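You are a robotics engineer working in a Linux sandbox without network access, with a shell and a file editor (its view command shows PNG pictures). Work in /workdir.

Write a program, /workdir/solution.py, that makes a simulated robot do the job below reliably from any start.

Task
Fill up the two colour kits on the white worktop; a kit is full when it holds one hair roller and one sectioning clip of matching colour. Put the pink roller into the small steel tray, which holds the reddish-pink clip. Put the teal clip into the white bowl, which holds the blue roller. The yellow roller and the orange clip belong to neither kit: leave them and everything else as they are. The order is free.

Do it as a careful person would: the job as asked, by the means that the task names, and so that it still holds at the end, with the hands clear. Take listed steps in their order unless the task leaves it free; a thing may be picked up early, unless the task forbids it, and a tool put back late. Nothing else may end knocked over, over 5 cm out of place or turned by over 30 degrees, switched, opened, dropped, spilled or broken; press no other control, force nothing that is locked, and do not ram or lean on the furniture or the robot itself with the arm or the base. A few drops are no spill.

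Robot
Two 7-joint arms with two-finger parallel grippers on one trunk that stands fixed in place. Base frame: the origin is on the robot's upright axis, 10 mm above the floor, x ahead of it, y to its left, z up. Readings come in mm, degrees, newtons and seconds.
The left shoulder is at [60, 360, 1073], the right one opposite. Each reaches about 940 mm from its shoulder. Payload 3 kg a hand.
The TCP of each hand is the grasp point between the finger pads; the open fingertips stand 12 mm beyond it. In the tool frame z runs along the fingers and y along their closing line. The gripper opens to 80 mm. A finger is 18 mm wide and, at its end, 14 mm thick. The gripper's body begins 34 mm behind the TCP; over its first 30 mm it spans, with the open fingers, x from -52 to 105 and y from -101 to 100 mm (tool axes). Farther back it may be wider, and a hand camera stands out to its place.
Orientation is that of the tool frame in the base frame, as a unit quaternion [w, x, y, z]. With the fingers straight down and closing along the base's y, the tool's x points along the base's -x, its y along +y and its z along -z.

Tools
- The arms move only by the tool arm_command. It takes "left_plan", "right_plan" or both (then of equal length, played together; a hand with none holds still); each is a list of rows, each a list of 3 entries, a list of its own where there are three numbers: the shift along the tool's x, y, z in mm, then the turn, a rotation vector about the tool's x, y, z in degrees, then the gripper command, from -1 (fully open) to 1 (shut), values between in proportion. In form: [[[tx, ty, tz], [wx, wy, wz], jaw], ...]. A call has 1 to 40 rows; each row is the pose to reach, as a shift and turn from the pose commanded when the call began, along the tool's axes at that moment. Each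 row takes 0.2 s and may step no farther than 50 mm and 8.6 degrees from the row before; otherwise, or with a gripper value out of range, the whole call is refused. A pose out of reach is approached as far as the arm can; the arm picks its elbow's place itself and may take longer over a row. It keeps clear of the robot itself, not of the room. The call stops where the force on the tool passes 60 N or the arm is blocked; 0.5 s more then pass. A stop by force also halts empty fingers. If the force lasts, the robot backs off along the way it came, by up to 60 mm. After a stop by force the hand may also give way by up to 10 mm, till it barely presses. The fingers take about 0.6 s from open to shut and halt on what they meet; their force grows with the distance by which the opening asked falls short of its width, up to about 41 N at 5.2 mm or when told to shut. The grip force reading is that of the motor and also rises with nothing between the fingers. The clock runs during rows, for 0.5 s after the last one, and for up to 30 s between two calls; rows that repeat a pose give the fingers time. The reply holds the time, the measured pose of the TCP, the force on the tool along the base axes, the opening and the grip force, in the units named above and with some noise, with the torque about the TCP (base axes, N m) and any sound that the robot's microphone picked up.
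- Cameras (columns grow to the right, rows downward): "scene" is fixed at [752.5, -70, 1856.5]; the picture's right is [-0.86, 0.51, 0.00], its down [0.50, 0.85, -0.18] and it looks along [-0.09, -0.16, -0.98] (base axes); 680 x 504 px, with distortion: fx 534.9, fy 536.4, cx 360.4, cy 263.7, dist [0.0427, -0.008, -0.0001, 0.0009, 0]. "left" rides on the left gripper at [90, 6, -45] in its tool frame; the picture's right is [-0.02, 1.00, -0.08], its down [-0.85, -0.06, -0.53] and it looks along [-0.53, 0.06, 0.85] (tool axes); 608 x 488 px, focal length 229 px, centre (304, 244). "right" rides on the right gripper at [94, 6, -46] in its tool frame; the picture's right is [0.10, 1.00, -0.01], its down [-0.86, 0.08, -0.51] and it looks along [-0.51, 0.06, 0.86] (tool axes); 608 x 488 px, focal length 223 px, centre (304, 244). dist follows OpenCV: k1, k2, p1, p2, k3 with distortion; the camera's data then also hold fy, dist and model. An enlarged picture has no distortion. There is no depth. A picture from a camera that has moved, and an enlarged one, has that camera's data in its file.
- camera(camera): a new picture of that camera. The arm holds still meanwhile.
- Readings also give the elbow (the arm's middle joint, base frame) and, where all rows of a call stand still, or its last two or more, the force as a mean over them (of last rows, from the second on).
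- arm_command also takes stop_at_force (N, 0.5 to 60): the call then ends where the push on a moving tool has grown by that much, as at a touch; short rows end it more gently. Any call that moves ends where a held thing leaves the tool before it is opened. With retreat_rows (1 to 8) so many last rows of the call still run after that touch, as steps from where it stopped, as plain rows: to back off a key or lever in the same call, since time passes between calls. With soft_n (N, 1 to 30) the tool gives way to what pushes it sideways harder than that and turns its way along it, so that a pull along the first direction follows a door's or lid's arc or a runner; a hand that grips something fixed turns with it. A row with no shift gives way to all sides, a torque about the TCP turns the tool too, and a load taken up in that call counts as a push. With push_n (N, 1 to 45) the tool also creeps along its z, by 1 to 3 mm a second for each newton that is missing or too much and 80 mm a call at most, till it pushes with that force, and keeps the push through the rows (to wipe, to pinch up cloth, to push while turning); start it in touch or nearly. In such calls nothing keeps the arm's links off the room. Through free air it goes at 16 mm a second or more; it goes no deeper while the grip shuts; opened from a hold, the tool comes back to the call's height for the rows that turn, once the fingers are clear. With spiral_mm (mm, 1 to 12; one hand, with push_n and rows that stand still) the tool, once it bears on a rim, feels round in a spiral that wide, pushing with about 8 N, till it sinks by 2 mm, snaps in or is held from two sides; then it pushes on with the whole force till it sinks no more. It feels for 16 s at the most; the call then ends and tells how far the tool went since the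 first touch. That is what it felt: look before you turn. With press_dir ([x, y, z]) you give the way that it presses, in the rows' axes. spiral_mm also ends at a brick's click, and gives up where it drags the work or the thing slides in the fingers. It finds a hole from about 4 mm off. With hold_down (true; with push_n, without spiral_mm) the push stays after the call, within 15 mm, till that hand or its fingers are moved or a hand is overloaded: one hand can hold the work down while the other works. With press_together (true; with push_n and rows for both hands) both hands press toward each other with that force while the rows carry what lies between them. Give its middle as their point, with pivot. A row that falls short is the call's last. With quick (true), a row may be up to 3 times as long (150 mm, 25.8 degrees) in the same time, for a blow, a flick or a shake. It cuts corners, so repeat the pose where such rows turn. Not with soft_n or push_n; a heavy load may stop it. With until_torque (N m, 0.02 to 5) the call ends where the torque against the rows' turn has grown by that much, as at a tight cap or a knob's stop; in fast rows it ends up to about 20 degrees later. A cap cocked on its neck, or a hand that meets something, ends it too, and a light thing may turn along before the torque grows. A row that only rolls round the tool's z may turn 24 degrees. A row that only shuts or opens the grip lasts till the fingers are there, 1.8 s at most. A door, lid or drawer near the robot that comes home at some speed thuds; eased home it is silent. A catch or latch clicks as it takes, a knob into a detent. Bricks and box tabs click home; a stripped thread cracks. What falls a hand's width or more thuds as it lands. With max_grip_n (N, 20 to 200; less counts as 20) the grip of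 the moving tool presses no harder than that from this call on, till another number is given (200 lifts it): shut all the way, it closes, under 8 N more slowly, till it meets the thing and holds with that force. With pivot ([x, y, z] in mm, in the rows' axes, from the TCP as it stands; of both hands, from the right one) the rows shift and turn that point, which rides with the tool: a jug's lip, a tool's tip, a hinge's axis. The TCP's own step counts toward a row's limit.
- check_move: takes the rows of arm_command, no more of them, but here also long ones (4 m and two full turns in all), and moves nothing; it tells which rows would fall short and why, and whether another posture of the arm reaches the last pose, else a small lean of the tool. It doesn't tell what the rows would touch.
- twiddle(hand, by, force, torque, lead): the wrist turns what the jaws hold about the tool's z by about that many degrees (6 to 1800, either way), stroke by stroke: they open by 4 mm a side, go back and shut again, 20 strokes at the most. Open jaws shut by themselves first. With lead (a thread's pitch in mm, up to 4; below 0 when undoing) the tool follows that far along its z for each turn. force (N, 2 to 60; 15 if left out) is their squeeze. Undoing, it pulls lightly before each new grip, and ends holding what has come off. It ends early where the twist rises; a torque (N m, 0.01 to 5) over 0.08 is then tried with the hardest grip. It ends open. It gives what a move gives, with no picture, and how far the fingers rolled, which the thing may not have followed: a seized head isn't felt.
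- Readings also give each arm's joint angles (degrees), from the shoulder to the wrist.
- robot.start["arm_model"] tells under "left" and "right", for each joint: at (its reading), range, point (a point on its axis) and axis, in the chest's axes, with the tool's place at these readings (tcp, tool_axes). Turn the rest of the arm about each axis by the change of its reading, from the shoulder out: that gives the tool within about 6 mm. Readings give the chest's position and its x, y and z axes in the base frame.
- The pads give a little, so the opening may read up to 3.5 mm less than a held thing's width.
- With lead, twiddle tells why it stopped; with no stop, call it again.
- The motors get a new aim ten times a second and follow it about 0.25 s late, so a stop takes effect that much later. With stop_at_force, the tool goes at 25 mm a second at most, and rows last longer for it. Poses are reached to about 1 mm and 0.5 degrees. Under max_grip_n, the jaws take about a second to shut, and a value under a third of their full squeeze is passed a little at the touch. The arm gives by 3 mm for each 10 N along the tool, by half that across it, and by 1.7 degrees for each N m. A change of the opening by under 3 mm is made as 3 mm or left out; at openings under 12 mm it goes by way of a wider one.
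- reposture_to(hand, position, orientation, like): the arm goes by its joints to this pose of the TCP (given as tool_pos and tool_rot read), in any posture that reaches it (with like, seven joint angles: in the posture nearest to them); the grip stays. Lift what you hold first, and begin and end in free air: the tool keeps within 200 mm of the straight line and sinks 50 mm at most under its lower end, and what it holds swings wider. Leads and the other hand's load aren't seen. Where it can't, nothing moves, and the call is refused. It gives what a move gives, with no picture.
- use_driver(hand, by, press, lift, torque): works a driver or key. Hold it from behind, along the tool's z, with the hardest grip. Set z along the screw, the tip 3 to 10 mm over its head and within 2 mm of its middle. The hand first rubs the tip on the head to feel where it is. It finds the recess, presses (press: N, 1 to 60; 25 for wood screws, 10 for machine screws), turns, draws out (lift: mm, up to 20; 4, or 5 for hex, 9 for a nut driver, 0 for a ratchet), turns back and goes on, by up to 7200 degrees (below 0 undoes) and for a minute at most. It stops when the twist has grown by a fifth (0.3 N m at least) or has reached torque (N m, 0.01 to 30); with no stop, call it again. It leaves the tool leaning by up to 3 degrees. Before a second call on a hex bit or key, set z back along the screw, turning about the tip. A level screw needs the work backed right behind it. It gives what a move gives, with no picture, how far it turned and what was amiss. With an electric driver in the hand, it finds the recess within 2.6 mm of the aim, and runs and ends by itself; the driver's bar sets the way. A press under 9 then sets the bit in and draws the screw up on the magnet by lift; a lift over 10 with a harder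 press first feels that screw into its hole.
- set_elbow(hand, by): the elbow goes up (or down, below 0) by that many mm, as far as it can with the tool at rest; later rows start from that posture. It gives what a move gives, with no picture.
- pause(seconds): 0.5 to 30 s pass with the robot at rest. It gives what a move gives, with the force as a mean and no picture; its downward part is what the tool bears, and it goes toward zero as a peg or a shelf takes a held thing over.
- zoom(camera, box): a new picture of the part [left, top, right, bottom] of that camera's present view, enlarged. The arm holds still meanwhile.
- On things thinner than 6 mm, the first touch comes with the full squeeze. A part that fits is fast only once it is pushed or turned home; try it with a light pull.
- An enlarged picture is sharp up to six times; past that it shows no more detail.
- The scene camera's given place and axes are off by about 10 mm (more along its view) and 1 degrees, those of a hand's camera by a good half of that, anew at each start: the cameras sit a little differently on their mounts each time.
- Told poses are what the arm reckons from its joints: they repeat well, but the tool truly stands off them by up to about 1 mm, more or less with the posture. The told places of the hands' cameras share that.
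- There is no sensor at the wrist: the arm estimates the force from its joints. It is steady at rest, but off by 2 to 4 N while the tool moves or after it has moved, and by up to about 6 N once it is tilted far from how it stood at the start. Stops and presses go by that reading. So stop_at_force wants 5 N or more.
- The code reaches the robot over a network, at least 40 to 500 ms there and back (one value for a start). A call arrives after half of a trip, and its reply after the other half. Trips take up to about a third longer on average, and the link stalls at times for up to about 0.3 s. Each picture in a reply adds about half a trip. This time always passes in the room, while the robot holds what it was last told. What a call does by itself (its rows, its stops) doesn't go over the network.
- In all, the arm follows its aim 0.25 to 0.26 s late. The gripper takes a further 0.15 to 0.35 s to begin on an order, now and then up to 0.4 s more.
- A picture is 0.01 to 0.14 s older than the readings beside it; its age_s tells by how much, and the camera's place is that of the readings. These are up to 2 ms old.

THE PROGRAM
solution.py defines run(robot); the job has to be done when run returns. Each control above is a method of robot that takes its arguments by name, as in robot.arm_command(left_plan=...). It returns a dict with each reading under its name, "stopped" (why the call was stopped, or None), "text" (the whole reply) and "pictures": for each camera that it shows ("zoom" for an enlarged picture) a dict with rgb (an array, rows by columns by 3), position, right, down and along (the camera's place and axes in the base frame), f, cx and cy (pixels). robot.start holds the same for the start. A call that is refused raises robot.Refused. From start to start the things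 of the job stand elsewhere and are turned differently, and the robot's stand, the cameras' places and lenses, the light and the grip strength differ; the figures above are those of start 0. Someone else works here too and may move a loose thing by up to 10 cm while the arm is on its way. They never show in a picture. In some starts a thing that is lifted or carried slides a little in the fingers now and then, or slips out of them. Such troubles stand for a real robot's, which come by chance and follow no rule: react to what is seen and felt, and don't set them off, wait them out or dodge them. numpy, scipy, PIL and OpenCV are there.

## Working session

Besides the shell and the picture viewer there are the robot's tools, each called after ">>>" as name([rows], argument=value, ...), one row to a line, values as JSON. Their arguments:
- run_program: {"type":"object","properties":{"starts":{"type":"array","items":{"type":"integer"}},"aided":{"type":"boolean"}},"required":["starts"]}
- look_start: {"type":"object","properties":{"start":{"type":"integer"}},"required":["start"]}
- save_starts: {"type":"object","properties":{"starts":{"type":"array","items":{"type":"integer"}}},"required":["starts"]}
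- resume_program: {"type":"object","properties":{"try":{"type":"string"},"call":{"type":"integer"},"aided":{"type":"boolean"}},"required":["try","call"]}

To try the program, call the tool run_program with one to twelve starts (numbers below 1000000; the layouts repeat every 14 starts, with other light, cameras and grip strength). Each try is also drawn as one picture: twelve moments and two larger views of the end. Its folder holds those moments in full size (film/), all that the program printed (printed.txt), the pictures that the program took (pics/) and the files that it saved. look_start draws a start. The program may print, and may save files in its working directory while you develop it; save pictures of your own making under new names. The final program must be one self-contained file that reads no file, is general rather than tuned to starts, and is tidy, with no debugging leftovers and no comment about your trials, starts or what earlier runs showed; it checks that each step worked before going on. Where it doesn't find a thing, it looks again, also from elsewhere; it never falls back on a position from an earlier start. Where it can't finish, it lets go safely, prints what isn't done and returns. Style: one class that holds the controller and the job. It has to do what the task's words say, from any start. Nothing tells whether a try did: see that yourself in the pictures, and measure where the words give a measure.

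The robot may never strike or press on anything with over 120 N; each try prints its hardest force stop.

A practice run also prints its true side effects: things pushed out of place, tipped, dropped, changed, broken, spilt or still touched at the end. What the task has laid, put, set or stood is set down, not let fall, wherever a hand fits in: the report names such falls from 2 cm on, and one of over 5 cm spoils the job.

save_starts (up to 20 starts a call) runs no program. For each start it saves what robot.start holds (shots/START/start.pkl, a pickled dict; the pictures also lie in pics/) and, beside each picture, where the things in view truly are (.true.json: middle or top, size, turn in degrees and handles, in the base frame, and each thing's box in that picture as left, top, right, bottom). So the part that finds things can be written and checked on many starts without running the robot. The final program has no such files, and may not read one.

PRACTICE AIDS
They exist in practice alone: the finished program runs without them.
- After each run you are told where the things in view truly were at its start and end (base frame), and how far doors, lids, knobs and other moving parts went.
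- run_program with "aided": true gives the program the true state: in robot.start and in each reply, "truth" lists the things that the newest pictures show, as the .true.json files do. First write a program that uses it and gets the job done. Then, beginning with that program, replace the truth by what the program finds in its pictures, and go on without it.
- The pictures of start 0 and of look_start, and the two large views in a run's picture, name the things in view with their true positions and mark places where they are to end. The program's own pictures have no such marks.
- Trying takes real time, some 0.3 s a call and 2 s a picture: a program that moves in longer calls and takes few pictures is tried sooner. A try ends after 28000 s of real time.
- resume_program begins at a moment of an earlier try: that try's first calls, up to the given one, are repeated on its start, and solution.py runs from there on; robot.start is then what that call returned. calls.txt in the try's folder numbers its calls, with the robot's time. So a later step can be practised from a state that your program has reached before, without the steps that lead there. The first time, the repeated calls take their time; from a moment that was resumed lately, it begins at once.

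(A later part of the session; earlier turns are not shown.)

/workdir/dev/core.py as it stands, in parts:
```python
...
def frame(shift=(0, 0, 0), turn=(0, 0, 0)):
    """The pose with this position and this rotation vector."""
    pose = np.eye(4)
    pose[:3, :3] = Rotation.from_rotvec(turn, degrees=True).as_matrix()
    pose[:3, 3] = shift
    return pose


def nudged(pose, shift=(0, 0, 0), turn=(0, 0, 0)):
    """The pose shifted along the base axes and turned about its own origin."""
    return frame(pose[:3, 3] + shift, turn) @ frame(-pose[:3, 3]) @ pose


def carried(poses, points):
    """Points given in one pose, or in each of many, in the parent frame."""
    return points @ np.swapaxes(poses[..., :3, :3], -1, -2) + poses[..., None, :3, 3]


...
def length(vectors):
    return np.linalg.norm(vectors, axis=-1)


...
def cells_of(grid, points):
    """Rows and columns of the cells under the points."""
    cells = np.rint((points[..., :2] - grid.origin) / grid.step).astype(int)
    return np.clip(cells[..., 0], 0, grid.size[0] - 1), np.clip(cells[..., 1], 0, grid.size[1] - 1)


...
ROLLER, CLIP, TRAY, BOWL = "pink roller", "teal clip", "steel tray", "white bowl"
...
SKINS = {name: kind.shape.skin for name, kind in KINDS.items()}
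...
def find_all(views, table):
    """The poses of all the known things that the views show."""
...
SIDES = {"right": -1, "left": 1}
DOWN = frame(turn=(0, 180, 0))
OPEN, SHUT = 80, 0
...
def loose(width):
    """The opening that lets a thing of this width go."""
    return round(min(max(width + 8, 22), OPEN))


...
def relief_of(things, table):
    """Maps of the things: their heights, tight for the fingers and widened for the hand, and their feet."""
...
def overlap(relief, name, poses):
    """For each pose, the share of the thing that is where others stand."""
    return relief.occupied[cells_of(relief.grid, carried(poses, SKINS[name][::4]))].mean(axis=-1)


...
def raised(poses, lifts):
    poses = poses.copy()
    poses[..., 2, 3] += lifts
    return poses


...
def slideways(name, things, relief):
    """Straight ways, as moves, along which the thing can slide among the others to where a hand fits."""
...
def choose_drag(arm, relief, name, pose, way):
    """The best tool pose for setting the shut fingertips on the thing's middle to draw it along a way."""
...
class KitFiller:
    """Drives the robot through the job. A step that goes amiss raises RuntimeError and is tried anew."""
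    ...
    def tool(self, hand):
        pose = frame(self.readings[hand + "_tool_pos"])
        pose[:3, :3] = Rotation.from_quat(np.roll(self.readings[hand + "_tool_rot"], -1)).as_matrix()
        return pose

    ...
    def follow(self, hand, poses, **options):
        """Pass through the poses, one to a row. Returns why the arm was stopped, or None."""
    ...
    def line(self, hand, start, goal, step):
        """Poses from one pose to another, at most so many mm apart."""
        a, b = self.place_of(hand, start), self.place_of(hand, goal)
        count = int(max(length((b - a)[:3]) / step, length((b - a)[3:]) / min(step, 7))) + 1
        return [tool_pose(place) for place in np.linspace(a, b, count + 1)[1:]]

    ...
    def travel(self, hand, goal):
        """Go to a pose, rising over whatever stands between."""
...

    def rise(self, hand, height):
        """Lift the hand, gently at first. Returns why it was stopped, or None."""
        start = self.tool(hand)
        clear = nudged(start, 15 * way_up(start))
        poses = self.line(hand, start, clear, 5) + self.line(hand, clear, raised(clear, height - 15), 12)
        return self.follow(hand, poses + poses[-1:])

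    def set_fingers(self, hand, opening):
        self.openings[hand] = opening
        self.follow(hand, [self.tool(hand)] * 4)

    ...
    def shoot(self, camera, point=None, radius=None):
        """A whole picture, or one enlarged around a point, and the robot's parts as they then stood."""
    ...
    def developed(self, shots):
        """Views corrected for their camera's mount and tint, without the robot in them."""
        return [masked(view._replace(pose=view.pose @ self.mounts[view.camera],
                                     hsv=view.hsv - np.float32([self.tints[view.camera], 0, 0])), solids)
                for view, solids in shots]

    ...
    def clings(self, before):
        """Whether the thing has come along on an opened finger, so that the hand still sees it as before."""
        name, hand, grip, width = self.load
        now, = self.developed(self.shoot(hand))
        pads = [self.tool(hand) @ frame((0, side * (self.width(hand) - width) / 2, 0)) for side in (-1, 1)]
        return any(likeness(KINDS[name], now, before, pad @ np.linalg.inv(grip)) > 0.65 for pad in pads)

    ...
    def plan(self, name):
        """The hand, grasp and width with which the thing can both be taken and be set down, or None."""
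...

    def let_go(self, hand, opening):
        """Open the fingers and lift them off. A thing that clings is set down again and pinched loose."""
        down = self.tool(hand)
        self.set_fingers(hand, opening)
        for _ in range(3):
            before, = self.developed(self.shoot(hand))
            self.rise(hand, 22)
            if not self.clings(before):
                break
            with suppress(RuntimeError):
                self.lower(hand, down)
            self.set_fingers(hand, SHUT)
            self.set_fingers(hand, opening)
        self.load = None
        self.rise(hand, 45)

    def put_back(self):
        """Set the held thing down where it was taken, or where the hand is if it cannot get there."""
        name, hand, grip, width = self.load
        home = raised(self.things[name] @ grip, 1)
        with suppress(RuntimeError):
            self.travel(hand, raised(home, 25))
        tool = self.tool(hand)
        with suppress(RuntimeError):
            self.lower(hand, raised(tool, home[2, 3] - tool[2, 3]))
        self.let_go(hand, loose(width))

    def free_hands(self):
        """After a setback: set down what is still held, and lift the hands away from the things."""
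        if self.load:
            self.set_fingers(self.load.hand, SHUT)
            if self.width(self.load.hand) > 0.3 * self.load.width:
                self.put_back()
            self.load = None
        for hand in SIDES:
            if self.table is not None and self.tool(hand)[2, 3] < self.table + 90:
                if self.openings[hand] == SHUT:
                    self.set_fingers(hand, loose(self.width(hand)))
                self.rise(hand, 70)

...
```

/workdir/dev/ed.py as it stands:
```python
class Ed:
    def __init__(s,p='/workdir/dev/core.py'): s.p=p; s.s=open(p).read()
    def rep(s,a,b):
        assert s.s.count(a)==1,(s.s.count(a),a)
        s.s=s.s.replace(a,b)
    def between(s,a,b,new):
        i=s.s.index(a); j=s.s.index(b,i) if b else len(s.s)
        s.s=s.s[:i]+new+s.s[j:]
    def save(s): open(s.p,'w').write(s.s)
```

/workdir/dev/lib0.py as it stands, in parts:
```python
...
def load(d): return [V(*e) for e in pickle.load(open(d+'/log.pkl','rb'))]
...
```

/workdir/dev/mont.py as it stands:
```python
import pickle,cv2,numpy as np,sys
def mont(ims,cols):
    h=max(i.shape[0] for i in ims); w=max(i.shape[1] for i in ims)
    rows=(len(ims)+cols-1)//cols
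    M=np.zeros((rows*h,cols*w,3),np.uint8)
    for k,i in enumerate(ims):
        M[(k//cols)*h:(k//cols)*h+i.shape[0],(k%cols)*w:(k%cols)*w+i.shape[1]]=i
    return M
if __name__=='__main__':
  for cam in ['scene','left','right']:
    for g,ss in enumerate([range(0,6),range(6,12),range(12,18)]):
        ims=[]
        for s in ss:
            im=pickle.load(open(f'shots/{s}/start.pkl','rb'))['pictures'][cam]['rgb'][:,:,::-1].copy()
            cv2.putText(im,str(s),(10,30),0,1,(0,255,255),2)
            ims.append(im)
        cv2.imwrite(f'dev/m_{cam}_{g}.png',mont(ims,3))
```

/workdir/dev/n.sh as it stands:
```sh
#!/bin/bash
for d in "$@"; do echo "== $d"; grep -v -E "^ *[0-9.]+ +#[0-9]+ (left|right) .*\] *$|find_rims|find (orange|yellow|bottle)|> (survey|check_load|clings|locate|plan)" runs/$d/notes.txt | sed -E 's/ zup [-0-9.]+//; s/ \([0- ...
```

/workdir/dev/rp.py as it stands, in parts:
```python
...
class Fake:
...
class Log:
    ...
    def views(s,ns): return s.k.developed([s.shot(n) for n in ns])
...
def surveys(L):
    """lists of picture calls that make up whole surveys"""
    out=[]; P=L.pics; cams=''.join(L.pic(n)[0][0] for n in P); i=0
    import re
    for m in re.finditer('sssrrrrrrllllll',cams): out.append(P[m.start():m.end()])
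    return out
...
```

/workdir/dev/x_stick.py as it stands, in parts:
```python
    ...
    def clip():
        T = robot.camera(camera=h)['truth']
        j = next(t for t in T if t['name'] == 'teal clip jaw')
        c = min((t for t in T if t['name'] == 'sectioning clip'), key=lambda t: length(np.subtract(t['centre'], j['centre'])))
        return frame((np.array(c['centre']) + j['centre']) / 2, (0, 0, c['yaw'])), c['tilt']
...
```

```bash
cd /workdir; cut -c1-170 runs/014_start3/notes.txt; ls runs/014_start3/pics; tail -40 runs/009_start3/solution.py | sed -n '/^def run/,$p'; cat runs/009_start3/printed.txt; grep -h STUCK runs/01[01]*/notes.txt
```

```text
 181.1   #1 left 4 rows -> [747.3 110.3 964.6   0.4  -0.1 -91.1] w 22.0 g 0.0 F [0.8, 1.0, -0.1] q [-131  -47  138   76   31   69  -86]  
 183.1   #3 left 6 rows -> [747.  110.5 986.7   0.4  -0.1 -91.1] w 22.0 g 0.2 F [-0.3, 0.6, 0.9] q [-131  -46  137   75   31   71  -86]  
 183.1 > clings
 183.1 likeness 0.57 (0.0s)
 183.1 likeness 0.85 (0.0s)
 183.1 clings True
 183.1 > lower left [747.3 110.3 964.6   0.4  -0.1 -91.1]
 185.5   #5 left 8 rows -> [747.8 110.3 964.8   0.4  -0.1 -91.1] w 22.0 g 0.1 F [-0.4, 0.6, 0.2] q [-131  -47  137   76   32   69  -86]  
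 187.7   #6 left 4 rows -> [747.8 110.3 964.9   0.2  -0.1 -91.2] w 11.9 g 22.7 F [-0.3, 0.3, 0.3] q [-131  -47  137   76   32   69  -86]  
 189.5   #7 left 4 rows -> [747.8 110.3 964.9   0.2  -0.1 -91.2] w 21.8 g 0.1 F [-0.3, 0.3, 0.2] q [-131  -47  137   76   32   69  -86]  
 191.5   #9 left 6 rows -> [747.3 110.  987.1   0.2  -0.1 -91.2] w 21.8 g 0.1 F [1.0, 0.8, -0.4] q [-132  -45  138   75   30   71  -86]  
 191.5 > clings
 191.5 likeness 0.56 (0.0s)
 191.5 likeness 0.85 (0.0s)
 191.5 clings True
 191.5 > lower left [747.3 110.3 964.6   0.4  -0.1 -91.1]
 193.9   #11 left 8 rows -> [747.4 111.2 964.1   0.2  -0.1 -91.2] w 21.8 g 0.0 F [0.6, 0.7, 0.3] q [-131  -47  138   76   31   69  -86]  
 196.3   #12 left 4 rows -> [747.3 110.3 964.2   0.5  -0.5 -91.2] w 11.9 g 22.0 F [-0.6, 0.8, -1.0] q [-131  -47  138   76   31   68  -86]  
 198.1   #13 left 4 rows -> [747.3 110.3 964.1   0.5  -0.5 -91.2] w 21.8 g 0.1 F [-0.4, 0.8, -1.0] q [-131  -47  138   76   31   68  -86]  
 200.1   #15 left 6 rows -> [747.  110.7 986.2   0.5  -0.5 -91.2] w 21.8 g 0.1 F [0.3, 0.6, -1.5] q [-131  -46  137   75   30   70  -86]  
 200.1 > clings
 200.1 likeness 0.58 (0.0s)
 200.1 likeness 0.84 (0.0s)
 200.1 clings True
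 200.1 > lower left [747.3 110.3 964.6   0.4  -0.1 -91.1]
 202.6   #17 left 8 rows -> [747.6 110.3 964.7   0.3  -0.  -91.2] w 21.8 g 0.0 F [-0.3, -0.9, 0.2] q [-131  -47  138   76   32   69  -86]  
 204.8   #18 left 4 rows -> [747.7 110.4 964.8   0.3  -0.  -91.2] w 12.0 g 21.7 F [-0.2, -1.1, 0.3] q [-131  -47  138   76   32   69  -86]  
 206.6   #19 left 4 rows -> [747.7 110.4 964.8   0.3  -0.  -91.2] w 22.0 g 0.0 F [-0.1, -0.9, 0.1] q [-131  -47  138   76   32   69  -86]  
 208.6   #20 left 7 rows -> [ 748.2  110.5 1009.8    0.3   -0.   -91.2] w 22.0 g 0.1 F [0.5, 0.0, -1.3] q [-132  -44  138   73   29   74  -85]  
127_left.json
127_left.png
129_left.json
129_left.png
134_left.json
134_left.png
136_left.json
136_left.png
141_left.json
141_left.png
143_left.json
143_left.png
148_left.json
148_left.png
def run(robot):
    KitFiller(robot).run()


def run(robot):
    np.set_printoptions(precision=1, suppress=True)
    def show(tag):
        r = robot.camera(camera="left")
        print(tag, [(t['name'][:8], t['centre'], t.get('yaw'), t.get('tilt')) for t in r['truth'] if t['name'] in ('teal clip jaw', 'medium hair roller')])
    def mv(shift, opening, n=4):
        r = robot.arm_command(left_plan=[[[s * min(1, (k + 1) / (n - 1)) for s in shift], [0, 0, 0], 1 - opening / 40] for k in range(n)], max_grip_n=20)
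        return r['left_gripper_width'], r['left_ft_force']
    show('start')
    show(mv((0, 0, -12), 22))
    show(mv((0, 0, 12), 22))
    for o in (45, 60, 68, 74):
        show(mv((0, 0, 0), o))
    show(mv((0, 0, 0), 40))
    show(mv((0, 0, -15), 40))
start [('teal cli', [747.0, 115.0, 959.0], None, None), ('medium h', [746.0, 116.0, 931.0], -159.0, 0)]
(22.0, [-0.8, 0.5, 1.1]) [('teal cli', [747.0, 116.0, 971.0], None, None), ('medium h', [746.0, 116.0, 931.0], -159.0, 0)]
(22.0, [-0.7, 0.0, 0.4]) [('teal cli', [747.0, 116.0, 959.0], None, None), ('medium h', [746.0, 116.0, 931.0], -159.0, 0)]
(45.0, [-0.6, 0.2, 0.3]) [('teal cli', [759.0, 115.0, 959.0], None, None), ('medium h', [746.0, 116.0, 931.0], -159.0, 0)]
(60.0, [-0.8, 0.2, 0.4]) [('teal cli', [766.0, 115.0, 960.0], None, None), ('medium h', [748.0, 114.0, 931.0], -159.0, 0)]
(68.0, [-0.7, 0.2, 0.4]) [('teal cli', [770.0, 115.0, 959.0], None, None), ('medium h', [751.0, 114.0, 932.0], -159.0, 2)]
(74.0, [-0.7, 0.3, 0.4]) [('teal cli', [773.0, 115.0, 960.0], None, None), ('medium h', [753.0, 114.0, 932.0], -159.0, 2)]
(41.2, [-0.5, 0.2, 0.5]) [('teal cli', [757.0, 111.0, 955.0], None, None), ('medium h', [751.0, 114.0, 931.0], -159.0, 0)]
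(41.2, [0.6, 1.6, -0.2]) [('teal cli', [757.0, 111.0, 955.0], None, None), ('medium h', [751.0, 114.0, 931.0], -159.0, 0)]
-4 0 2 -0.5 w 11.2 STUCK 0 regrip
7 0 10 -0.5 w 12.0 STUCK 4 shake STUCK 3 regrip
-4 0 30 0.9 w 11.3 STUCK 3 regrip
-16 0 32 1.5 w 10.8 STUCK 2 regrip
-4 0 11 -0.2 w 11.4 STUCK 2 regrip
```

```bash
cd /workdir && cat > dev/x_cling.py <<'E'


def run(robot):
    import pickle
    np.set_printoptions(precision=1, suppress=True)
    st, calls, S = pickle.load(open('/workdir/runs/007_start3/log.pkl', 'rb'))[:3]
    now = robot.start
    class P:
        start = st
        def __getattr__(s, n): return getattr(robot, n)
    k = KitFiller(P()); k.readings = now; h = 'left'; k.openings[h] = 22
    out = open('notes.txt', 'w'); T = k.tool(h); rng = np.random.default_rng(0)
    def state():
        R = robot.camera(camera=h)['truth']
        j = next(t for t in R if t['name'] == 'teal clip jaw')
        c = min((t for t in R if t['name'] == 'sectioning clip'), key=lambda t: length(np.subtract(t['centre'], j['centre'])))
        b = next((t['centre'] for t in R if t['name'] == 'medium hair roller'), None)
        return (np.array(c['centre']) + j['centre']) / 2, c['yaw'], c['tilt'], b
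    def stuck(): return state()[0][2] > 957
    def rows(R, **o): k.readings = robot.arm_command(left_plan=[[list(map(float, r[:3])), list(map(float, r[3:6])), 1 - r[6] / 40] for r in R], **o)
    M = {
        'press': lambda: k.follow(h, [raised(T, -z) for z in range(1, 16)], stop_at_force=6),
        'pressside': lambda: k.follow(h, [raised(T, -4)] * 2 + [raised(T, -5.5) @ frame((0, y, 0)) for y in (0, 2, 4, 2, 0, -2, -4, -2, 0)]),
        'pressyaw': lambda: k.follow(h, [raised(T, -4)] * 2 + [raised(T, -5.5) @ frame(turn=(0, 0, a)) for a in (0, 7, 14, 7, 0, -7, -14, -7, 0)]),
        'along': lambda: k.follow(h, [raised(T, -3) @ frame((x, 0, 0)) for x in (0, 4, 8, 12, 15, 8, 0, -4, -8, -12, -15, -8, 0)]),
        'hard': lambda: rows([[0, 0, 0, 0, 0, 0, o] for o in (0, 0, 0, 22, 22, 22)], max_grip_n=200),
        'soft': lambda: (k.set_fingers(h, 0), k.set_fingers(h, 22)),
        'flick': lambda: rows([[0, 0, 0, 0, 0, a, 26] for a in (20, 0, -20, 0, 20, 0, 0)], quick=True),
        'flutter': lambda: rows([[0, 0, 0, 0, 0, 0, o] for o in (40, 15, 40, 15, 22)], max_grip_n=200),
        'pitch': lambda: k.follow(h, [raised(T, -2) @ frame(turn=(0, a, 0)) for a in (0, 7, 14, 20, 14, 7, 0, -7, -14, -20, -14, -7, 0)]),
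    }
    for m in SEQ:
        for i in range(5):
            if stuck(): break
            c, yaw = state()[:2]
            G = frame(c, (0, 0, yaw)) @ DOWN @ frame(-np.array([6.4, 0, 6.2]) + rng.normal(0, .6, 3) * (i > 0))
            k.follow(h, [G, G], stop_at_force=8); k.set_fingers(h, 0); k.follow(h, [T] * 4); k.set_fingers(h, 22)
        else:
            print('does not stick again', state(), file=out, flush=True); break
        r = M[m](); low = k.tool(h)[2, 3] - T[2, 3]; k.follow(h, k.line(h, k.tool(h), T, 5) + [T])
        print('after', i, 'regrips', m, r, '%.1f' % low, 'STUCK' if stuck() else 'free', state(), file=out, flush=True)
E
(cat dev/core.py dev/x_cling.py; echo "SEQ=['flutter','hard','flick','press','pressyaw','pressside','pitch','along']*3") > solution.py
```

```text
(no output)
```

>>> resume_program(try="007_start3", call=103, aided=true)

```text
start 3: the program ran to its end; ended at 230 s after 51 calls; force stops 0; side effects: clip teal jaw is still touched; picture: runs/015_start3/film.png
truly, at the start (base frame, mm): small hair roller middle [735.0, -223.0, 923.0], turned -166.0 degrees; pin tray middle [749.0, -78.0, 920.0], turned 180.0 degrees; sectioning clip middle [585.0, -23.0, 916.0], turned -20.0 degrees; tint bowl middle [746.0, 116.0, 940.0], turned -159.0 degrees; lid middle [740.0, 324.0, 1062.0], turned -65.0 degrees; tint bowl middle [636.0, 243.0, 940.0], turned -176.0 degrees; developer bottle middle [740.0, 324.0, 989.0], turned -65.0 degrees; medium hair roller middle [746.0, 116.0, 931.0], turned -159.0 degrees; sectioning clip middle [605.0, -166.0, 916.0], turned -176.0 degrees; orange clip jaw middle [603.0, -155.0, 916.0], turned to -0.0 degrees (shut 0.0, open 32.0); measuring jug middle [900.0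, 248.0, 982.0], turned 43.0 degrees; hair grip middle [743.0, -104.0, 914.0], turned 180.0 degrees; sectioning clip middle [768.0, -87.0, 930.0], turned 180.0 degrees; pink clip jaw middle [767.0, -76.0, 930.0], turned to -0.0 degrees (shut 0.0, open 32.0); hair grip middle [755.0, -91.0, 914.0], turned 175.0 degrees; teal clip jaw middle [582.0, -34.0, 916.0], turned to -0.0 degrees (shut 0.0, open 32.0)
truly, at the end (base frame, mm): small hair roller middle [757.0, -58.0, 929.0], turned 175.0 degrees; pin tray middle [749.0, -78.0, 920.0], turned 180.0 degrees; sectioning clip middle [749.0, 119.0, 957.0], turned -91.0 degrees; tint bowl middle [747.0, 116.0, 940.0], turned -159.0 degrees; teal clip jaw middle [738.0, 118.0, 957.0], turned to -0.0 degrees (shut 0.0, open 32.0); medium hair roller middle [749.0, 116.0, 931.0], turned -159.0 degrees; large hair roller middle [889.0, 109.0, 931.0], turned 132.0 degrees; tint bowl middle [636.0, 243.0, 940.0], turned -176.0 degrees; pink clip jaw middle [767.0, -76.0, 930.0], turned to -0.0 degrees (shut 0.0, open 32.0); hair grip middle [743.0, -78.0, 914.0], turned -175.0 degrees; measuring jug middle [900.0, 248.0, 982.0], turned 43.0 degrees; sectioning clip middle [768.0, -87.0, 930.0], turned 180.0 degrees; hair grip middle [755.0, -91.0, 914.0], turned 175.0 degrees; developer bottle middle [740.0, 324.0, 989.0], turned -65.0 degrees; hair grip middle [743.0, -104.0, 914.0], turned 180.0 degrees; lid middle [740.0, 324.0, 1062.0], turned -65.0 degrees
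truly, parts that move: orange clip jaw turns from 0 (shut) to 32 (open) degrees: -0 at the start, -0 to -0 on the way, -0 at the end; pink clip jaw turns from 0 (shut) to 32 (open) degrees: -0 at the start, -0 to -0 on the way, -0 at the end; teal clip jaw turns from 0 (shut) to 32 (open) degrees: -0 at the start, -0 to -0 on the way, -0 at the end
```

```bash
cd /workdir && cat $(ls -d runs/* | tail -1)/notes.txt
```

```text
after 0 regrips flutter None 0.0 STUCK (array([753. , 115.5, 958.5]), -91.0, 4, [746.0, 116.0, 931.0])
after 0 regrips hard None 0.0 STUCK (array([752.5, 115.5, 958.5]), -91.0, 4, [746.0, 116.0, 931.0])
after 0 regrips flick None 0.4 STUCK (array([753. , 116.5, 958.5]), -91.0, 3, [746.0, 116.0, 931.0])
after 0 regrips press stopped in row 9 (left hand): the force on the tool changed by as much as was asked; the commanded pose now lies on the row's line, as far along as the tool got -3.7 free (array([751. , 116.5, 955. ]), -91.0, 1, [746.0, 116.0, 931.0])
does not stick again (array([743.5, 118.5, 957. ]), -91.0, 2, [749.0, 116.0, 931.0])
```

```bash
cd /workdir && cat > /tmp/e.py <<'E'
import sys; sys.path.insert(0,'/workdir/dev')
from ed import Ed
e=Ed()
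e.between("    def let_go(self","    def put_back",'''    def let_go(self, hand, opening):
        """Open the fingers and lift them off. A thing that clings is pressed down, or pinched, till it is free."""
        down = self.tool(hand)
        self.set_fingers(hand, opening)
        for attempt in range(5):
            before, = self.developed(self.shoot(hand))
            self.rise(hand, 22)
            if not self.clings(before):
                break
            self.touch_down(hand, down, 14)
            if attempt % 2:
                self.set_fingers(hand, SHUT)
                self.set_fingers(hand, opening)
        self.load = None
        self.rise(hand, 45)

''')
e.rep('''    def rise(self, hand''','''    def touch_down(self, hand, pose, depth):
        """Come down to a pose, then creep on till the hand touches, by that depth at most."""
        poses = self.line(hand, self.tool(hand), pose, 4) + self.line(hand, pose, raised(pose, -depth), 1)
        self.follow(hand, poses, stop_at_force=6)

    def rise(self, hand''')
e.between("    def put_back(self","    def free_hands",'''    def put_back(self):
        """Set the held thing down where it was taken, or where the hand is if it cannot get there."""
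        name, hand, grip, width = self.load
        home = self.things[name] @ grip
        with suppress(RuntimeError):
            self.travel(hand, raised(home, 25))
        tool = self.tool(hand)
        self.touch_down(hand, raised(tool, home[2, 3] + 6 - tool[2, 3]), 6)
        self.let_go(hand, loose(width))

''')
e.save()
E
python3 /tmp/e.py; cat > dev/x_resume.py <<'E'


_run = run
def run(robot):
    st = pickle.load(open('/workdir/runs/%s/log.pkl' % FROM, 'rb'))[0]
    robot.start = {**st, **{a: b for a, b in robot.start.items() if a != 'pictures'}}
    _run(robot)
E
(cat dev/core.py dev/tail.py dev/x_resume.py; echo "FROM='008_start11'") > solution.py
```

```text
(no output)
```

>>> resume_program(try="008_start11", call=63, aided=true)

```text
start 11: the program ran to its end; ended at 490 s after 216 calls; force stops 0; side effects: none; picture: runs/016_start11/film.png
truly, at the start (base frame, mm): small hair roller middle [663.0, -401.0, 935.0], turned -86.0 degrees; pin tray middle [701.0, -269.0, 913.0], turned -179.0 degrees; sectioning clip middle [640.0, -192.0, 910.0], turned 168.0 degrees; tint bowl middle [747.0, -106.0, 933.0], turned -175.0 degrees; lid middle [807.0, 40.0, 1056.0], turned -49.0 degrees; tint bowl middle [663.0, 53.0, 933.0], turned 174.0 degrees; sectioning clip middle [564.0, -346.0, 910.0], turned 174.0 degrees; orange clip jaw middle [564.0, -334.0, 910.0], turned to -0.0 degrees (shut 0.0, open 32.0); developer bottle middle [807.0, 40.0, 982.0], turned -49.0 degrees; tint brush middle [610.0, 204.0, 906.0], turned -168.0 degrees; medium hair roller middle [747.0, -106.0, 925.0], turned -175.0 degrees; hair grip middle [695.0, -296.0, 908.0], turned -179.0 degrees; sectioning clip middle [721.0, -278.0,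 924.0], turned -178.0 degrees; hair grip middle [695.0, -270.0, 908.0], turned -174.0 degrees; hair grip middle [707.0, -283.0, 908.0], turned 176.0 degrees; pink clip jaw middle [719.0, -267.0, 923.0], turned to -0.0 degrees (shut 0.0, open 32.0)
truly, at the end (base frame, mm): small hair roller middle [710.0, -248.0, 922.0], turned -178.0 degrees; pin tray middle [701.0, -269.0, 913.0], turned -179.0 degrees; sectioning clip middle [755.0, -103.0, 949.0], turned -89.0 degrees; tint bowl middle [747.0, -106.0, 933.0], turned -175.0 degrees; sectioning clip middle [564.0, -346.0, 910.0], turned 174.0 degrees; orange clip jaw middle [564.0, -334.0, 910.0], turned to -0.0 degrees (shut 0.0, open 32.0); hair grip middle [695.0, -296.0, 908.0], turned -179.0 degrees; tint brush middle [610.0, 204.0, 906.0], turned -168.0 degrees; hair grip middle [695.0, -270.0, 908.0], turned -174.0 degrees; hair grip middle [707.0, -283.0, 908.0], turned 176.0 degrees; sectioning clip middle [721.0, -278.0, 924.0], turned -178.0 degrees; pink clip jaw middle [719.0, -267.0, 923.0], turned to -0.0 degrees (shut 0.0, open 32.0); hair grip middle [693.0, -243.0, 908.0], turned 176.0 degrees
truly, parts that move: orange clip jaw turns from 0 (shut) to 32 (open) degrees: -0 at the start, -0 to -0 on the way, -0 at the end; pink clip jaw turns from 0 (shut) to 32 (open) degrees: -0 at the start, -0 to -0 on the way, -0 at the end; teal clip jaw turns from 0 (shut) to 32 (open) degrees: -0 at the start, -0 to -0 on the way, -0 at the end; kitchen scale tare button slides from 0 (shut) to 2 (open) mm: -0 at the start, -0 to -0 on the way, -0 at the end
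Looking again: there is no clear way to the teal clip.
Looking again: there is no clear way to the teal clip.
Looking again: there is no clear way to the teal clip.
```

```bash
cd /workdir && d=$(ls runs | tail -1); dev/n.sh $d; grep -A14 "> slide_out" runs/$d/notes.txt | cut -c1-330 | head -40
```

```text
== 016_start11
 110.5 #1 reposture_to right [401.1, -428.7, 1181.2] [7.4, -50.7, -19.8, 147.9, -2.4, 66.4, -41.4] None
 131.4 #17 reposture_to right [399.7, -429.1, 1182.1] [7.4, -50.7, -19.8, 147.7, -2.6, 66.8, -41.6] None
 152.3 #30 reposture_to left [399.7, 428.7, 1181.5] [7.3, -50.9, -19.6, 148.0, -2.7, 66.5, -41.3] None
 152.3 calibrate 902.7946193253782
 152.3 find pink clip [ 719.8 -274. 924.7] yaw -176.8 pitch -11.1 score 0.57 w 11.0 | err [-1. -1.8 0.7] true yaw -178.0 tilt 11
 152.3 find blue roller [ 748.1 -106.4 926.1] yaw 4.9 pitch 0.3 score 0.91 w 11.3 | err [ 38.1 141.6 4.1] true yaw -178.0 tilt 143
 152.3 find pink roller [ 709.4 -248.2 929.1] yaw 0.4 pitch -2.3 score 0.71 w 5.6 | err [-0.6 -0.2 7.1] true yaw -178.0 tilt 143
 152.3 find teal clip [ 736.2 -195.2 911.8] yaw -172.6 pitch 0.6 score 0.59 w 11.1 | err [-0.1 0. 1.8] true yaw -173.0 tilt 1
 152.3 tints -4.0 -2.5 -0.9
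 152.3 > slide_out teal clip
 152.3 ! slide_out there is no clear way to the teal clip
 190.9 #46 reposture_to right [401.2, -430.3, 1179.8] [7.6, -50.7, -20.2, 148.1, -2.8, 66.0, -42.0] None
 211.1 #59 reposture_to left [400.0, 428.9, 1180.1] [7.3, -50.9, -19.6, 148.3, -2.8, 66.1, -41.6] None
 211.1 find pink clip [ 720.1 -274. 924.5] yaw -176.7 pitch -11.5 score 0.57 w 11.0 | err [-0.7 -1.8 0.5] true yaw -178.0 tilt 11
 211.1 find blue roller [ 748. -106.3 926.2] yaw 4.9 pitch -0.1 score 0.90 w 11.3 | err [ 38. 141.7 4.2] true yaw -178.0 tilt 143
 211.1 find pink roller [ 709.3 -248.2 928.8] yaw 0.5 pitch -1.6 score 0.71 w 5.5 | err [-0.7 -0.2 6.8] true yaw -178.0 tilt 143
 211.1 find teal clip [ 736.3 -195.2 912. ] yaw -172.7 pitch 0.7 score 0.59 w 11.2 | err [-0. 0. 2.] true yaw -173.0 tilt 1
 211.1 tints -4.0 -2.5 -0.7
 211.1 > slide_out teal clip
 211.1 ! slide_out there is no clear way to the teal clip
 244.5 #75 reposture_to right [400.4, -429.6, 1180.4] [7.4, -50.8, -19.9, 148.0, -2.7, 66.3, -41.8] None
 264.7 #88 reposture_to left [399.0, 429.0, 1179.6] [7.1, -51.1, -19.6, 148.5, -2.6, 66.0, -41.5] None
 264.7 find pink clip [ 719.7 -273.8 925.2] yaw -176.8 pitch -11.0 score 0.58 w 11.0 | err [-1.1 -1.6 1.2] true yaw -178.0 tilt 11
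 264.7 find blue roller [ 748. -106.3 926.3] yaw 5.0 pitch 0.3 score 0.92 w 11.2 | err [ 38. 141.7 4.3] true yaw -178.0 tilt 143
 264.7 find pink roller [ 709.7 -248.3 928.6] yaw 1.0 pitch -2.8 score 0.69 w 5.5 | err [-0.3 -0.3 6.6] true yaw -178.0 tilt 143
 264.7 find teal clip [ 736.4 -195.1 911.9] yaw -172.6 pitch 1.0 score 0.58 w 11.2 | err [0.1 0.1 1.9] true yaw -173.0 tilt 1
 264.7 tints -4.1 -2.5 -0.9
 264.7 > slide_out teal clip
 264.7 ! slide_out there is no clear way to the teal clip
 297.1 #104 reposture_to right [399.4, -429.3, 1181.1] [7.2, -50.9, -19.6, 148.0, -2.7, 66.5, -41.3] None
 317.3 #117 reposture_to left [400.7, 429.1, 1180.8] [7.4, -50.8, -19.7, 148.0, -2.7, 66.2, -41.7] None
 317.3 find pink clip [ 720. -273.9 924.6] yaw -176.8 pitch -11.3 score 0.58 w 11.0 | err [-0.8 -1.7 0.6] true yaw -178.0 tilt 11
 317.3 find blue roller [ 748. -106.3 926.2] yaw 5.1 pitch 0.0 score 0.93 w 11.2 | err [ 38. 141.7 4.2] true yaw -178.0 tilt 143
 317.3 find pink roller [ 709.6 -248.3 928.4] yaw 0.9 pitch -2.1 score 0.71 w 5.6 | err [-0.4 -0.3 6.4] true yaw -178.0 tilt 143
 317.3 find teal clip [ 736.4 -195.2 911.8] yaw -172.7 pitch 1.1 score 0.59 w 11.1 | err [0.1 0.1 1.8] true yaw -173.0 tilt 1
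 317.3 tints -4.0 -2.5 -0.7
 317.3 > slide_out teal clip
 332.1 fit teal clip [ 735. -194.4 909.3] yaw -172.7 pitch 0.0 score 0.92 w 1.0 | err [-1.3 0.8 -0.7] true yaw -173.0 tilt 1
 339.6 fit teal clip [ 735. -194.3 909.3] yaw -172.7 pitch 0.0 score 0.93 w 1.0 | err [-1.3 0.9 -0.7] true yaw -173.0 tilt 1
 339.6 > lower right [ 736.6 -188.3 929.3 11.6 -3.1 75. ]
 380.3 #146 reposture_to right [399.2, -429.1, 1180.9] [7.1, -50.9, -19.5, 148.1, -2.6, 66.5, -41.3] None
 400.8 #159 reposture_to left [400.7, 430.1, 1180.6] [7.5, -50.6, -20.1, 147.8, -2.7, 66.5, -41.9] None
 400.8 find pink clip [ 719.9 -273.9 924.9] yaw -176.8 pitch -11.1 score 0.58 w 10.9 | err [-0.9 -1.7 0.9] true yaw -178.0 tilt 11
 400.8 find blue roller [ 748. -106.3 926.2] yaw 4.9 pitch -0.1 score 0.92 w 11.3 | err [ 38. 141.7 4.2] true yaw -178.0 tilt 143
 400.8 find pink roller [ 709.3 -248.1 928.7] yaw 0.9 pitch -0.7 score 0.69 w 5.6 | err [-0.7 -0.1 6.7] true yaw -178.0 tilt 143
 400.8 find teal clip [ 633.7 -195.9 911.1] yaw -172.5 pitch -0.2 score 0.83 w 12.2 | err [-0.6 -0.7 1.1] true yaw -173.0 tilt 1
 400.8 tints -4.0 -2.5 -0.9
 400.8 plan right cost 0.2 [ 626.7 -196.9 916.3 -0. -0. 7.5] 26
 413.6 fit teal clip [ 634.4 -194.7 909.3] yaw -172.6 pitch -0.0 score 0.95 w 1.0 | err [ 0.1 0.5 -0.7] true yaw -173.0 tilt 1
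 420.4 fit teal clip [ 634.1 -194.9 909.3] yaw -172.5 pitch -0.0 score 0.95 w 1.0 | err [-0.2 0.4 -0.7] true yaw -173.0 tilt 1
 420.4 > lower right [ 627.5 -195.6 916.3 -0. -0. 7.4]
 428.1 fit teal clip [ 633.3 -194.8 950.8] yaw -173.2 pitch -0.5 score 0.93 w 0.7 | err [-1. 0.4 0.8] true yaw -173.0 tilt 0
 428.1 check_load 2.0626631387268946
 428.1 > put teal clip right
 432.4 fit teal clip [ 748.9 -105.3 1000.3] yaw -90.4 pitch 0.4 score 0.94 w 0.7 | err [-0.3 -2.3 1.3] true yaw -90.0 tilt 1
 432.4 check_load 1.216831471859059
 432.4 fit_rims white bowl [ 749.8 -108.8 902.8] yaw -0.9 pitch 0.0 score 0.42 w 1.5 | err [ 2.8 -2.8 -30.2] true yaw -175.0 tilt 0
 434.4 fit teal clip [ 748.6 -104.4 975.1] yaw -89.3 pitch 1.0 score 0.92 w 1.0 | err [-0.6 -2.3 0.1] true yaw -89.0 tilt 0
 434.4 check_load 1.8070359943388634
 434.4 > lower right [ 749.1 -109.4 956.5 -0.3 -0.1 90.5]
 440.8 likeness -0.04
 440.8 likeness -0.05
 440.8 clings False
 469.1 #203 reposture_to right [399.5, -430.0, 1179.9] [7.2, -51.1, -19.9, 148.3, -2.6, 66.1, -41.8] None
 489.7 #216 reposture_to left [399.5, 430.7, 1181.2] [7.2, -51.0, -19.7, 148.1, -3.1, 66.3, -41.8] None
 489.7 find pink clip [ 720. -273.8 924.8] yaw -176.9 pitch -11.2 score 0.58 w 10.9 | err [-0.8 -1.6 0.8] true yaw -178.0 tilt 11
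 489.7 find blue roller [ 747.7 -106.1 926.4] yaw 5.0 pitch 0.2 score 0.70 w 11.3 | err [ 37.7 141.9 4.4] true yaw -178.0 tilt 143
 489.7 find pink roller [ 709.8 -248.2 927.7] yaw 0.5 pitch -3.4 score 0.68 w 5.2 | err [-0.2 -0.2 5.7] true yaw -178.0 tilt 143
 489.7 find teal clip [ 749.2 -104. 949.2] yaw -89.5 pitch 0.6 score 0.83 w 9.1 | err [-0. -0.9 0.2] true yaw -89.0 tilt 1
 489.7 tints -5.1 -3.4 -2.4
 152.3 > slide_out teal clip
 152.3 !  slide_out there is no clear way to the teal clip
 152.3 > survey
 173.1   #35 right 8 rows -> [ 590.3 -230.1 1169.1   -0.   -12.     9.8] w 80.0 g 0.1 F [0.0, -0.3, -0.1] q [ 10 -10   4 118  -3  60   6]  
 175.2   #37 right 7 rows -> [ 618.9  -89.9 1140.3    0.1    8.   -25. ] w 80.0 g 0.0 F [-0.2, -1.1, -0.3] q [16 16 10 86  1 85 51]  
 179.5   #39 right 18 rows -> [ 640.2 -119.4 1170.3  -10.2  -10.1   90.4] w 80.0 g 0.0 F [-0.6, 1.2, 1.3] q [ 11   9  17  94 -17  74 -58]  
 183.2   #41 right 15 rows -> [ 650.6  -60.3 1150.6   -0.   -31.9  179.9] w 80.0 g 0.0 F [0.5, -1.7, -0.5] q [   8    5   21  110  -27   40 -134]  
 185.5   #43 right 8 rows -> [ 599.1 -200.4 1129.6   -0.   -28.   134.6] w 80.0 g 0.1 F [1.8, 2.0, 1.5] q [   3  -12   14  132  -10   33 -110]  
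 189.4   #45 right 16 rows -> [ 401.  -430.6 1179.9   11.2  -16.2   35.2] w 80.0 g 0.1 F [1.5, 3.7, 0.1] q [-17 -47  -2 148  16  68 -58]  
 190.9   #46 reposture_to right [401.2, -430.3, 1179.8] [7.6, -50.7, -20.2, 148.1, -2.8, 66.0, -42.0] None
 193.2   #48 left 8 rows -> [ 590.3  229.5 1169.3    0.1  -11.6  -10. ] w 80.0 g 0.0 F [0.0, -0.9, -0.3] q [ 10 -10   4 118  -3  60   6]  
 195.3   #50 left 7 rows -> [ 619.6   90.7 1140.4    0.1    8.    24.8] w 80.0 g 0.2 F [0.4, -0.4, 0.3] q [16 16 10 86  1 86 51]  
 199.7   #52 left 18 rows -> [ 639.7  120.2 1170.     9.8  -10.2  -89.9] w 80.0 g 0.1 F [0.5, -0.6, 0.4] q [ 11   9  17  95 -17  73 -58]  
 203.4   #54 left 15 rows -> [ 650.4   59.9 1150.1    0.1  -32.  -180. ] w 80.0 g 0.0 F [-0.5, 0.6, 1.9] q [   9    5   21  110  -27   40 -134]  
 205.7   #56 left 8 rows -> [ 599.4  200.4 1129.8   -0.2  -27.7 -134.8] w 80.0 g 0.1 F [-0.4, -1.2, 0.0] q [   3  -12   14  132   -9   34 -111]  
--
 211.1 > slide_out teal clip
 211.1 !  slide_out there is no clear way to the teal clip
 211.1 > survey
 225.9   #64 right 8 rows -> [ 590.2 -231.4 1170.5    0.1  -12.2    9.9] w 80.0 g 0.1 F [-0.6, 0.8, -0.2] q [ 10 -10   4 119  -2  60   5]  
 228.0   #66 right 7 rows -> [ 619.3  -90.4 1139.    -0.1    8.1  -25. ] w 80.0 g 0.1 F [-1.2, 0.2, -0.2] q [17 16 10 86  1 86 51]  
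 233.1   #68 right 18 rows -> [ 640.5 -119.4 1170.8   -9.8   -9.8   90. ] w 80.0 g 0.0 F [0.4, 0.4, -0.4] q [ 11   9  17  94 -17  74 -58]  
 236.8   #70 right 15 rows -> [ 650.2  -58.8 1149.2   -0.2  -32.   180.1] w 80.0 g 0.0 F [1.0, -1.0, -0.6] q [   9    5   21  110  -28   40 -133]  
 239.1   #72 right 8 rows -> [ 599.3 -200.6 1130.3    0.1  -28.1  134.8] w 80.0 g 0.0 F [0.5, 1.1, 0.8] q [   3  -12   14  132  -10   33 -110]  
 243.0   #74 right 16 rows -> [ 400.7 -430.  1180.3   11.   -16.    35.2] w 80.0 g 0.1 F [1.4, 0.6, 0.2] q [-17 -47  -2 148  15  68 -58]  
 244.5   #75 reposture_to right [400.4, -429.6, 1180.4] [7.4, -50.8, -19.9, 148.0, -2.7, 66.3, -41.8] None
 246.8   #77 left 8 rows -> [ 590.   229.3 1169.9   -0.4  -12.1  -10.1] w 80.0 g 0.0 F [0.7, -0.6, 1.2] q [ 10 -10   4 118  -2  60   5]  
 248.9   #79 left 7 rows -> [ 619.7   90.9 1139.8    0.4    8.1   25. ] w 80.0 g 0.1 F [1.6, -0.7, 0.2] q [16 16 10 85  0 86 51]  
 253.2   #81 left 18 rows -> [ 640.7  120.1 1170.3    9.8   -9.7  -89.5] w 80.0 g 0.1 F [0.5, -1.1, 0.0] q [ 10   9  17  94 -17  74 -58]  
 257.0   #83 left 15 rows -> [ 649.    60.1 1150.5   -0.   -32.4 -180.5] w 80.0 g 0.1 F [-0.3, -0.4, 1.2] q [   8    4   21  111  -27   39 -134]  
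 259.3   #85 left 8 rows -> [ 599.8  199.6 1129.3   -0.1  -28.  -135.1] w 80.0 g 0.0 F [0.4, 0.2, 1.3] q [   3  -12   14  132  -10   33 -111]  
--
 264.7 > slide_out teal clip
 264.7 !  slide_out there is no clear way to the teal clip
 264.7 > survey
 279.0   #93 right 8 rows -> [ 589.6 -230.3 1170.2    0.   -12.    10. ] w 80.0 g 0.0 F [0.5, 2.2, -0.2] q [ 10 -10   4 118  -3  60   5]  
 281.3   #95 right 7 rows -> [ 620.2  -90.2 1139.4   -0.1    7.9  -25.1] w 80.0 g 0.0 F [1.0, -1.0, 1.7] q [16 16 10 86  0 85 51]  
 285.6   #97 right 18 rows -> [ 639.6 -120.  1170.    -9.8  -10.    90.2] w 80.0 g 0.1 F [1.5, 0.5, 1.7] q [ 11   9  17  94 -17  73 -58]  
 289.3   #99 right 15 rows -> [ 651.   -59.8 1150.1   -0.1  -32.   179.8] w 80.0 g 0.0 F [1.3, 0.4, 0.3] q [   8    5   21  110  -27   40 -133]  
 291.7   #101 right 8 rows -> [ 599.6 -200.4 1129.6    0.1  -28.   135.3] w 80.0 g 0.1 F [2.2, 1.7, 0.9] q [   3  -12   14  132   -9   33 -111]  
```

```bash
cd /workdir && cat > dev/lay.py <<'E'
import sys,glob; sys.path.insert(0,'/workdir/dev')
from rp import *
cv2.setNumThreads(1)
ds=['006_start0']+['007_start%d'%i for i in range(1,8)]+['008_start%d'%i for i in range(8,14)]
def f(d):
    L=Log(d); st=dict(L.start)
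    return st,find_all(L.views(surveys(L)[0]),L.table),L.table
if __name__=='__main__':
    from multiprocessing import Pool
    pickle.dump(Pool(2).map(f,ds),open('/workdir/dev/layouts.pkl','wb'))
E
cat > dev/mc.py <<'E'
import sys,glob,time; sys.path.insert(0,'/workdir/dev')
from rp import *
cv2.setNumThreads(1)
LAY=pickle.load(open('/workdir/dev/layouts.pkl','rb'))
def case(i):
    rng=np.random.default_rng(i); st,th,table=LAY[i%14]; th=dict(th); name=(CLIP,ROLLER,CLIP,ROLLER)[i//14%4]
    k=KitFiller(Fake(st)); k.table=table
    if name==CLIP:
        T=th[TRAY]; T=T if T[0,0]>0 else T@frame(turn=(0,0,180)); th[ROLLER]=T@frame((9,21,24))
    elif i//14%4==3: th[ROLLER]=frame([*th[ROLLER][:2,3],table+12.7],(0,0,rng.uniform(0,360)))
    k.relief=relief_of({o:p for o,p in th.items() if o!=name},table)
    while True:
        a=rng.uniform(0,6.283); P=nudged(th[name],rng.uniform(40,100)*np.array([np.cos(a),np.sin(a),0]),(0,0,rng.uniform(-25,25)))
        if overlap(k.relief,name,P)==0 and all(length(P[:2,3]-th[v][:2,3])>50 for v in (TRAY,BOWL,'black bowl','bottle') if v in th): break
    th[name]=P; k.things=th
    return k,name
def f(i):
    k,name=case(i); t=time.time(); p=k.plan(name)
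    if p: return i,name,'plan',p[1].cost,p[1].opening,time.time()-t
    ways=slideways(name,k.things,k.relief)
    c=min([choose_drag(k.arms[h],k.relief,name,k.things[name],w).cost for h in SIDES for w in ways],default=np.inf)
    return i,name,'drag' if np.isfinite(c) else 'NONE',c,len(ways),time.time()-t
if __name__=='__main__':
    from multiprocessing import Pool
    import collections
    R=Pool(2).map(f,eval(sys.argv[1]),1)
    print(collections.Counter((r[1],r[2]) for r in R))
    print('costly',[(r[0],round(float(r[3])),r[4]) for r in R if r[2]=='plan' and r[3]>6])
    for r in R:
        if r[2]!='plan': print(r[0],r[0]%14,r[1],r[2],'%.1f'%r[3],r[4],'%.0fs'%r[5])
E
export OMP_NUM_THREADS=1 OPENBLAS_NUM_THREADS=1; python3 dev/lay.py; time python3 dev/mc.py "range(448)"
```

```text
Counter({('pink roller', 'plan'): 224, ('teal clip', 'plan'): 219, ('teal clip', 'NONE'): 3, ('teal clip', 'drag'): 2})
costly [(9, 9, 47), (93, 18, 71), (113, 6, 26), (116, 8, 47), (118, 8, 47), (172, 8, 47), (205, 8, 47), (261, 7, 47), (373, 16, 71), (375, 12, 26), (403, 18, 71), (405, 7, 34)]
65 9 teal clip NONE inf 4 3s
112 0 teal clip drag 2.5 20 3s
123 11 teal clip drag 3.2 9 2s
149 9 teal clip NONE inf 4 3s
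291 11 teal clip NONE inf 6 3s
real	3m46.960s
user	7m27.917s
sys	0m2.035s
```

```bash
cd /workdir && cat > dev/mcv.py <<'E'
import sys; sys.path.insert(0,'/workdir/dev')
from mc import *
ims=[]
for i in eval(sys.argv[1]):
    k,name=case(i); R=k.relief; im=cv2.applyColorMap(np.clip((R.tight-k.table)*3,0,255).astype(np.uint8),cv2.COLORMAP_VIRIDIS)
    im[cells_of(R.grid,carried(k.things[name],SKINS[name]))]=(0,0,255)
    for w in slideways(name,k.things,R): im[cells_of(R.grid,(w@k.things[name])[:,:3,3])]=255
    r,c=cells_of(R.grid,k.things[name][:3,3]); im=np.ascontiguousarray(im[r-200:r+200,c-200:c+200][::-1,::-1]); cv2.putText(im,'%d %s'%(i,k.things[name][:2,3]),(2,14),0,.5,(255,255,255)); ims.append(im)
while len(ims)%3: ims.append(0*ims[0])
cv2.imwrite('/tmp/o.png',np.vstack([np.hstack(ims[i:i+3]) for i in range(0,len(ims),3)]))
E
python3 dev/mcv.py "[65,149,291,93,373,403]"
```

```text
(no output)
```

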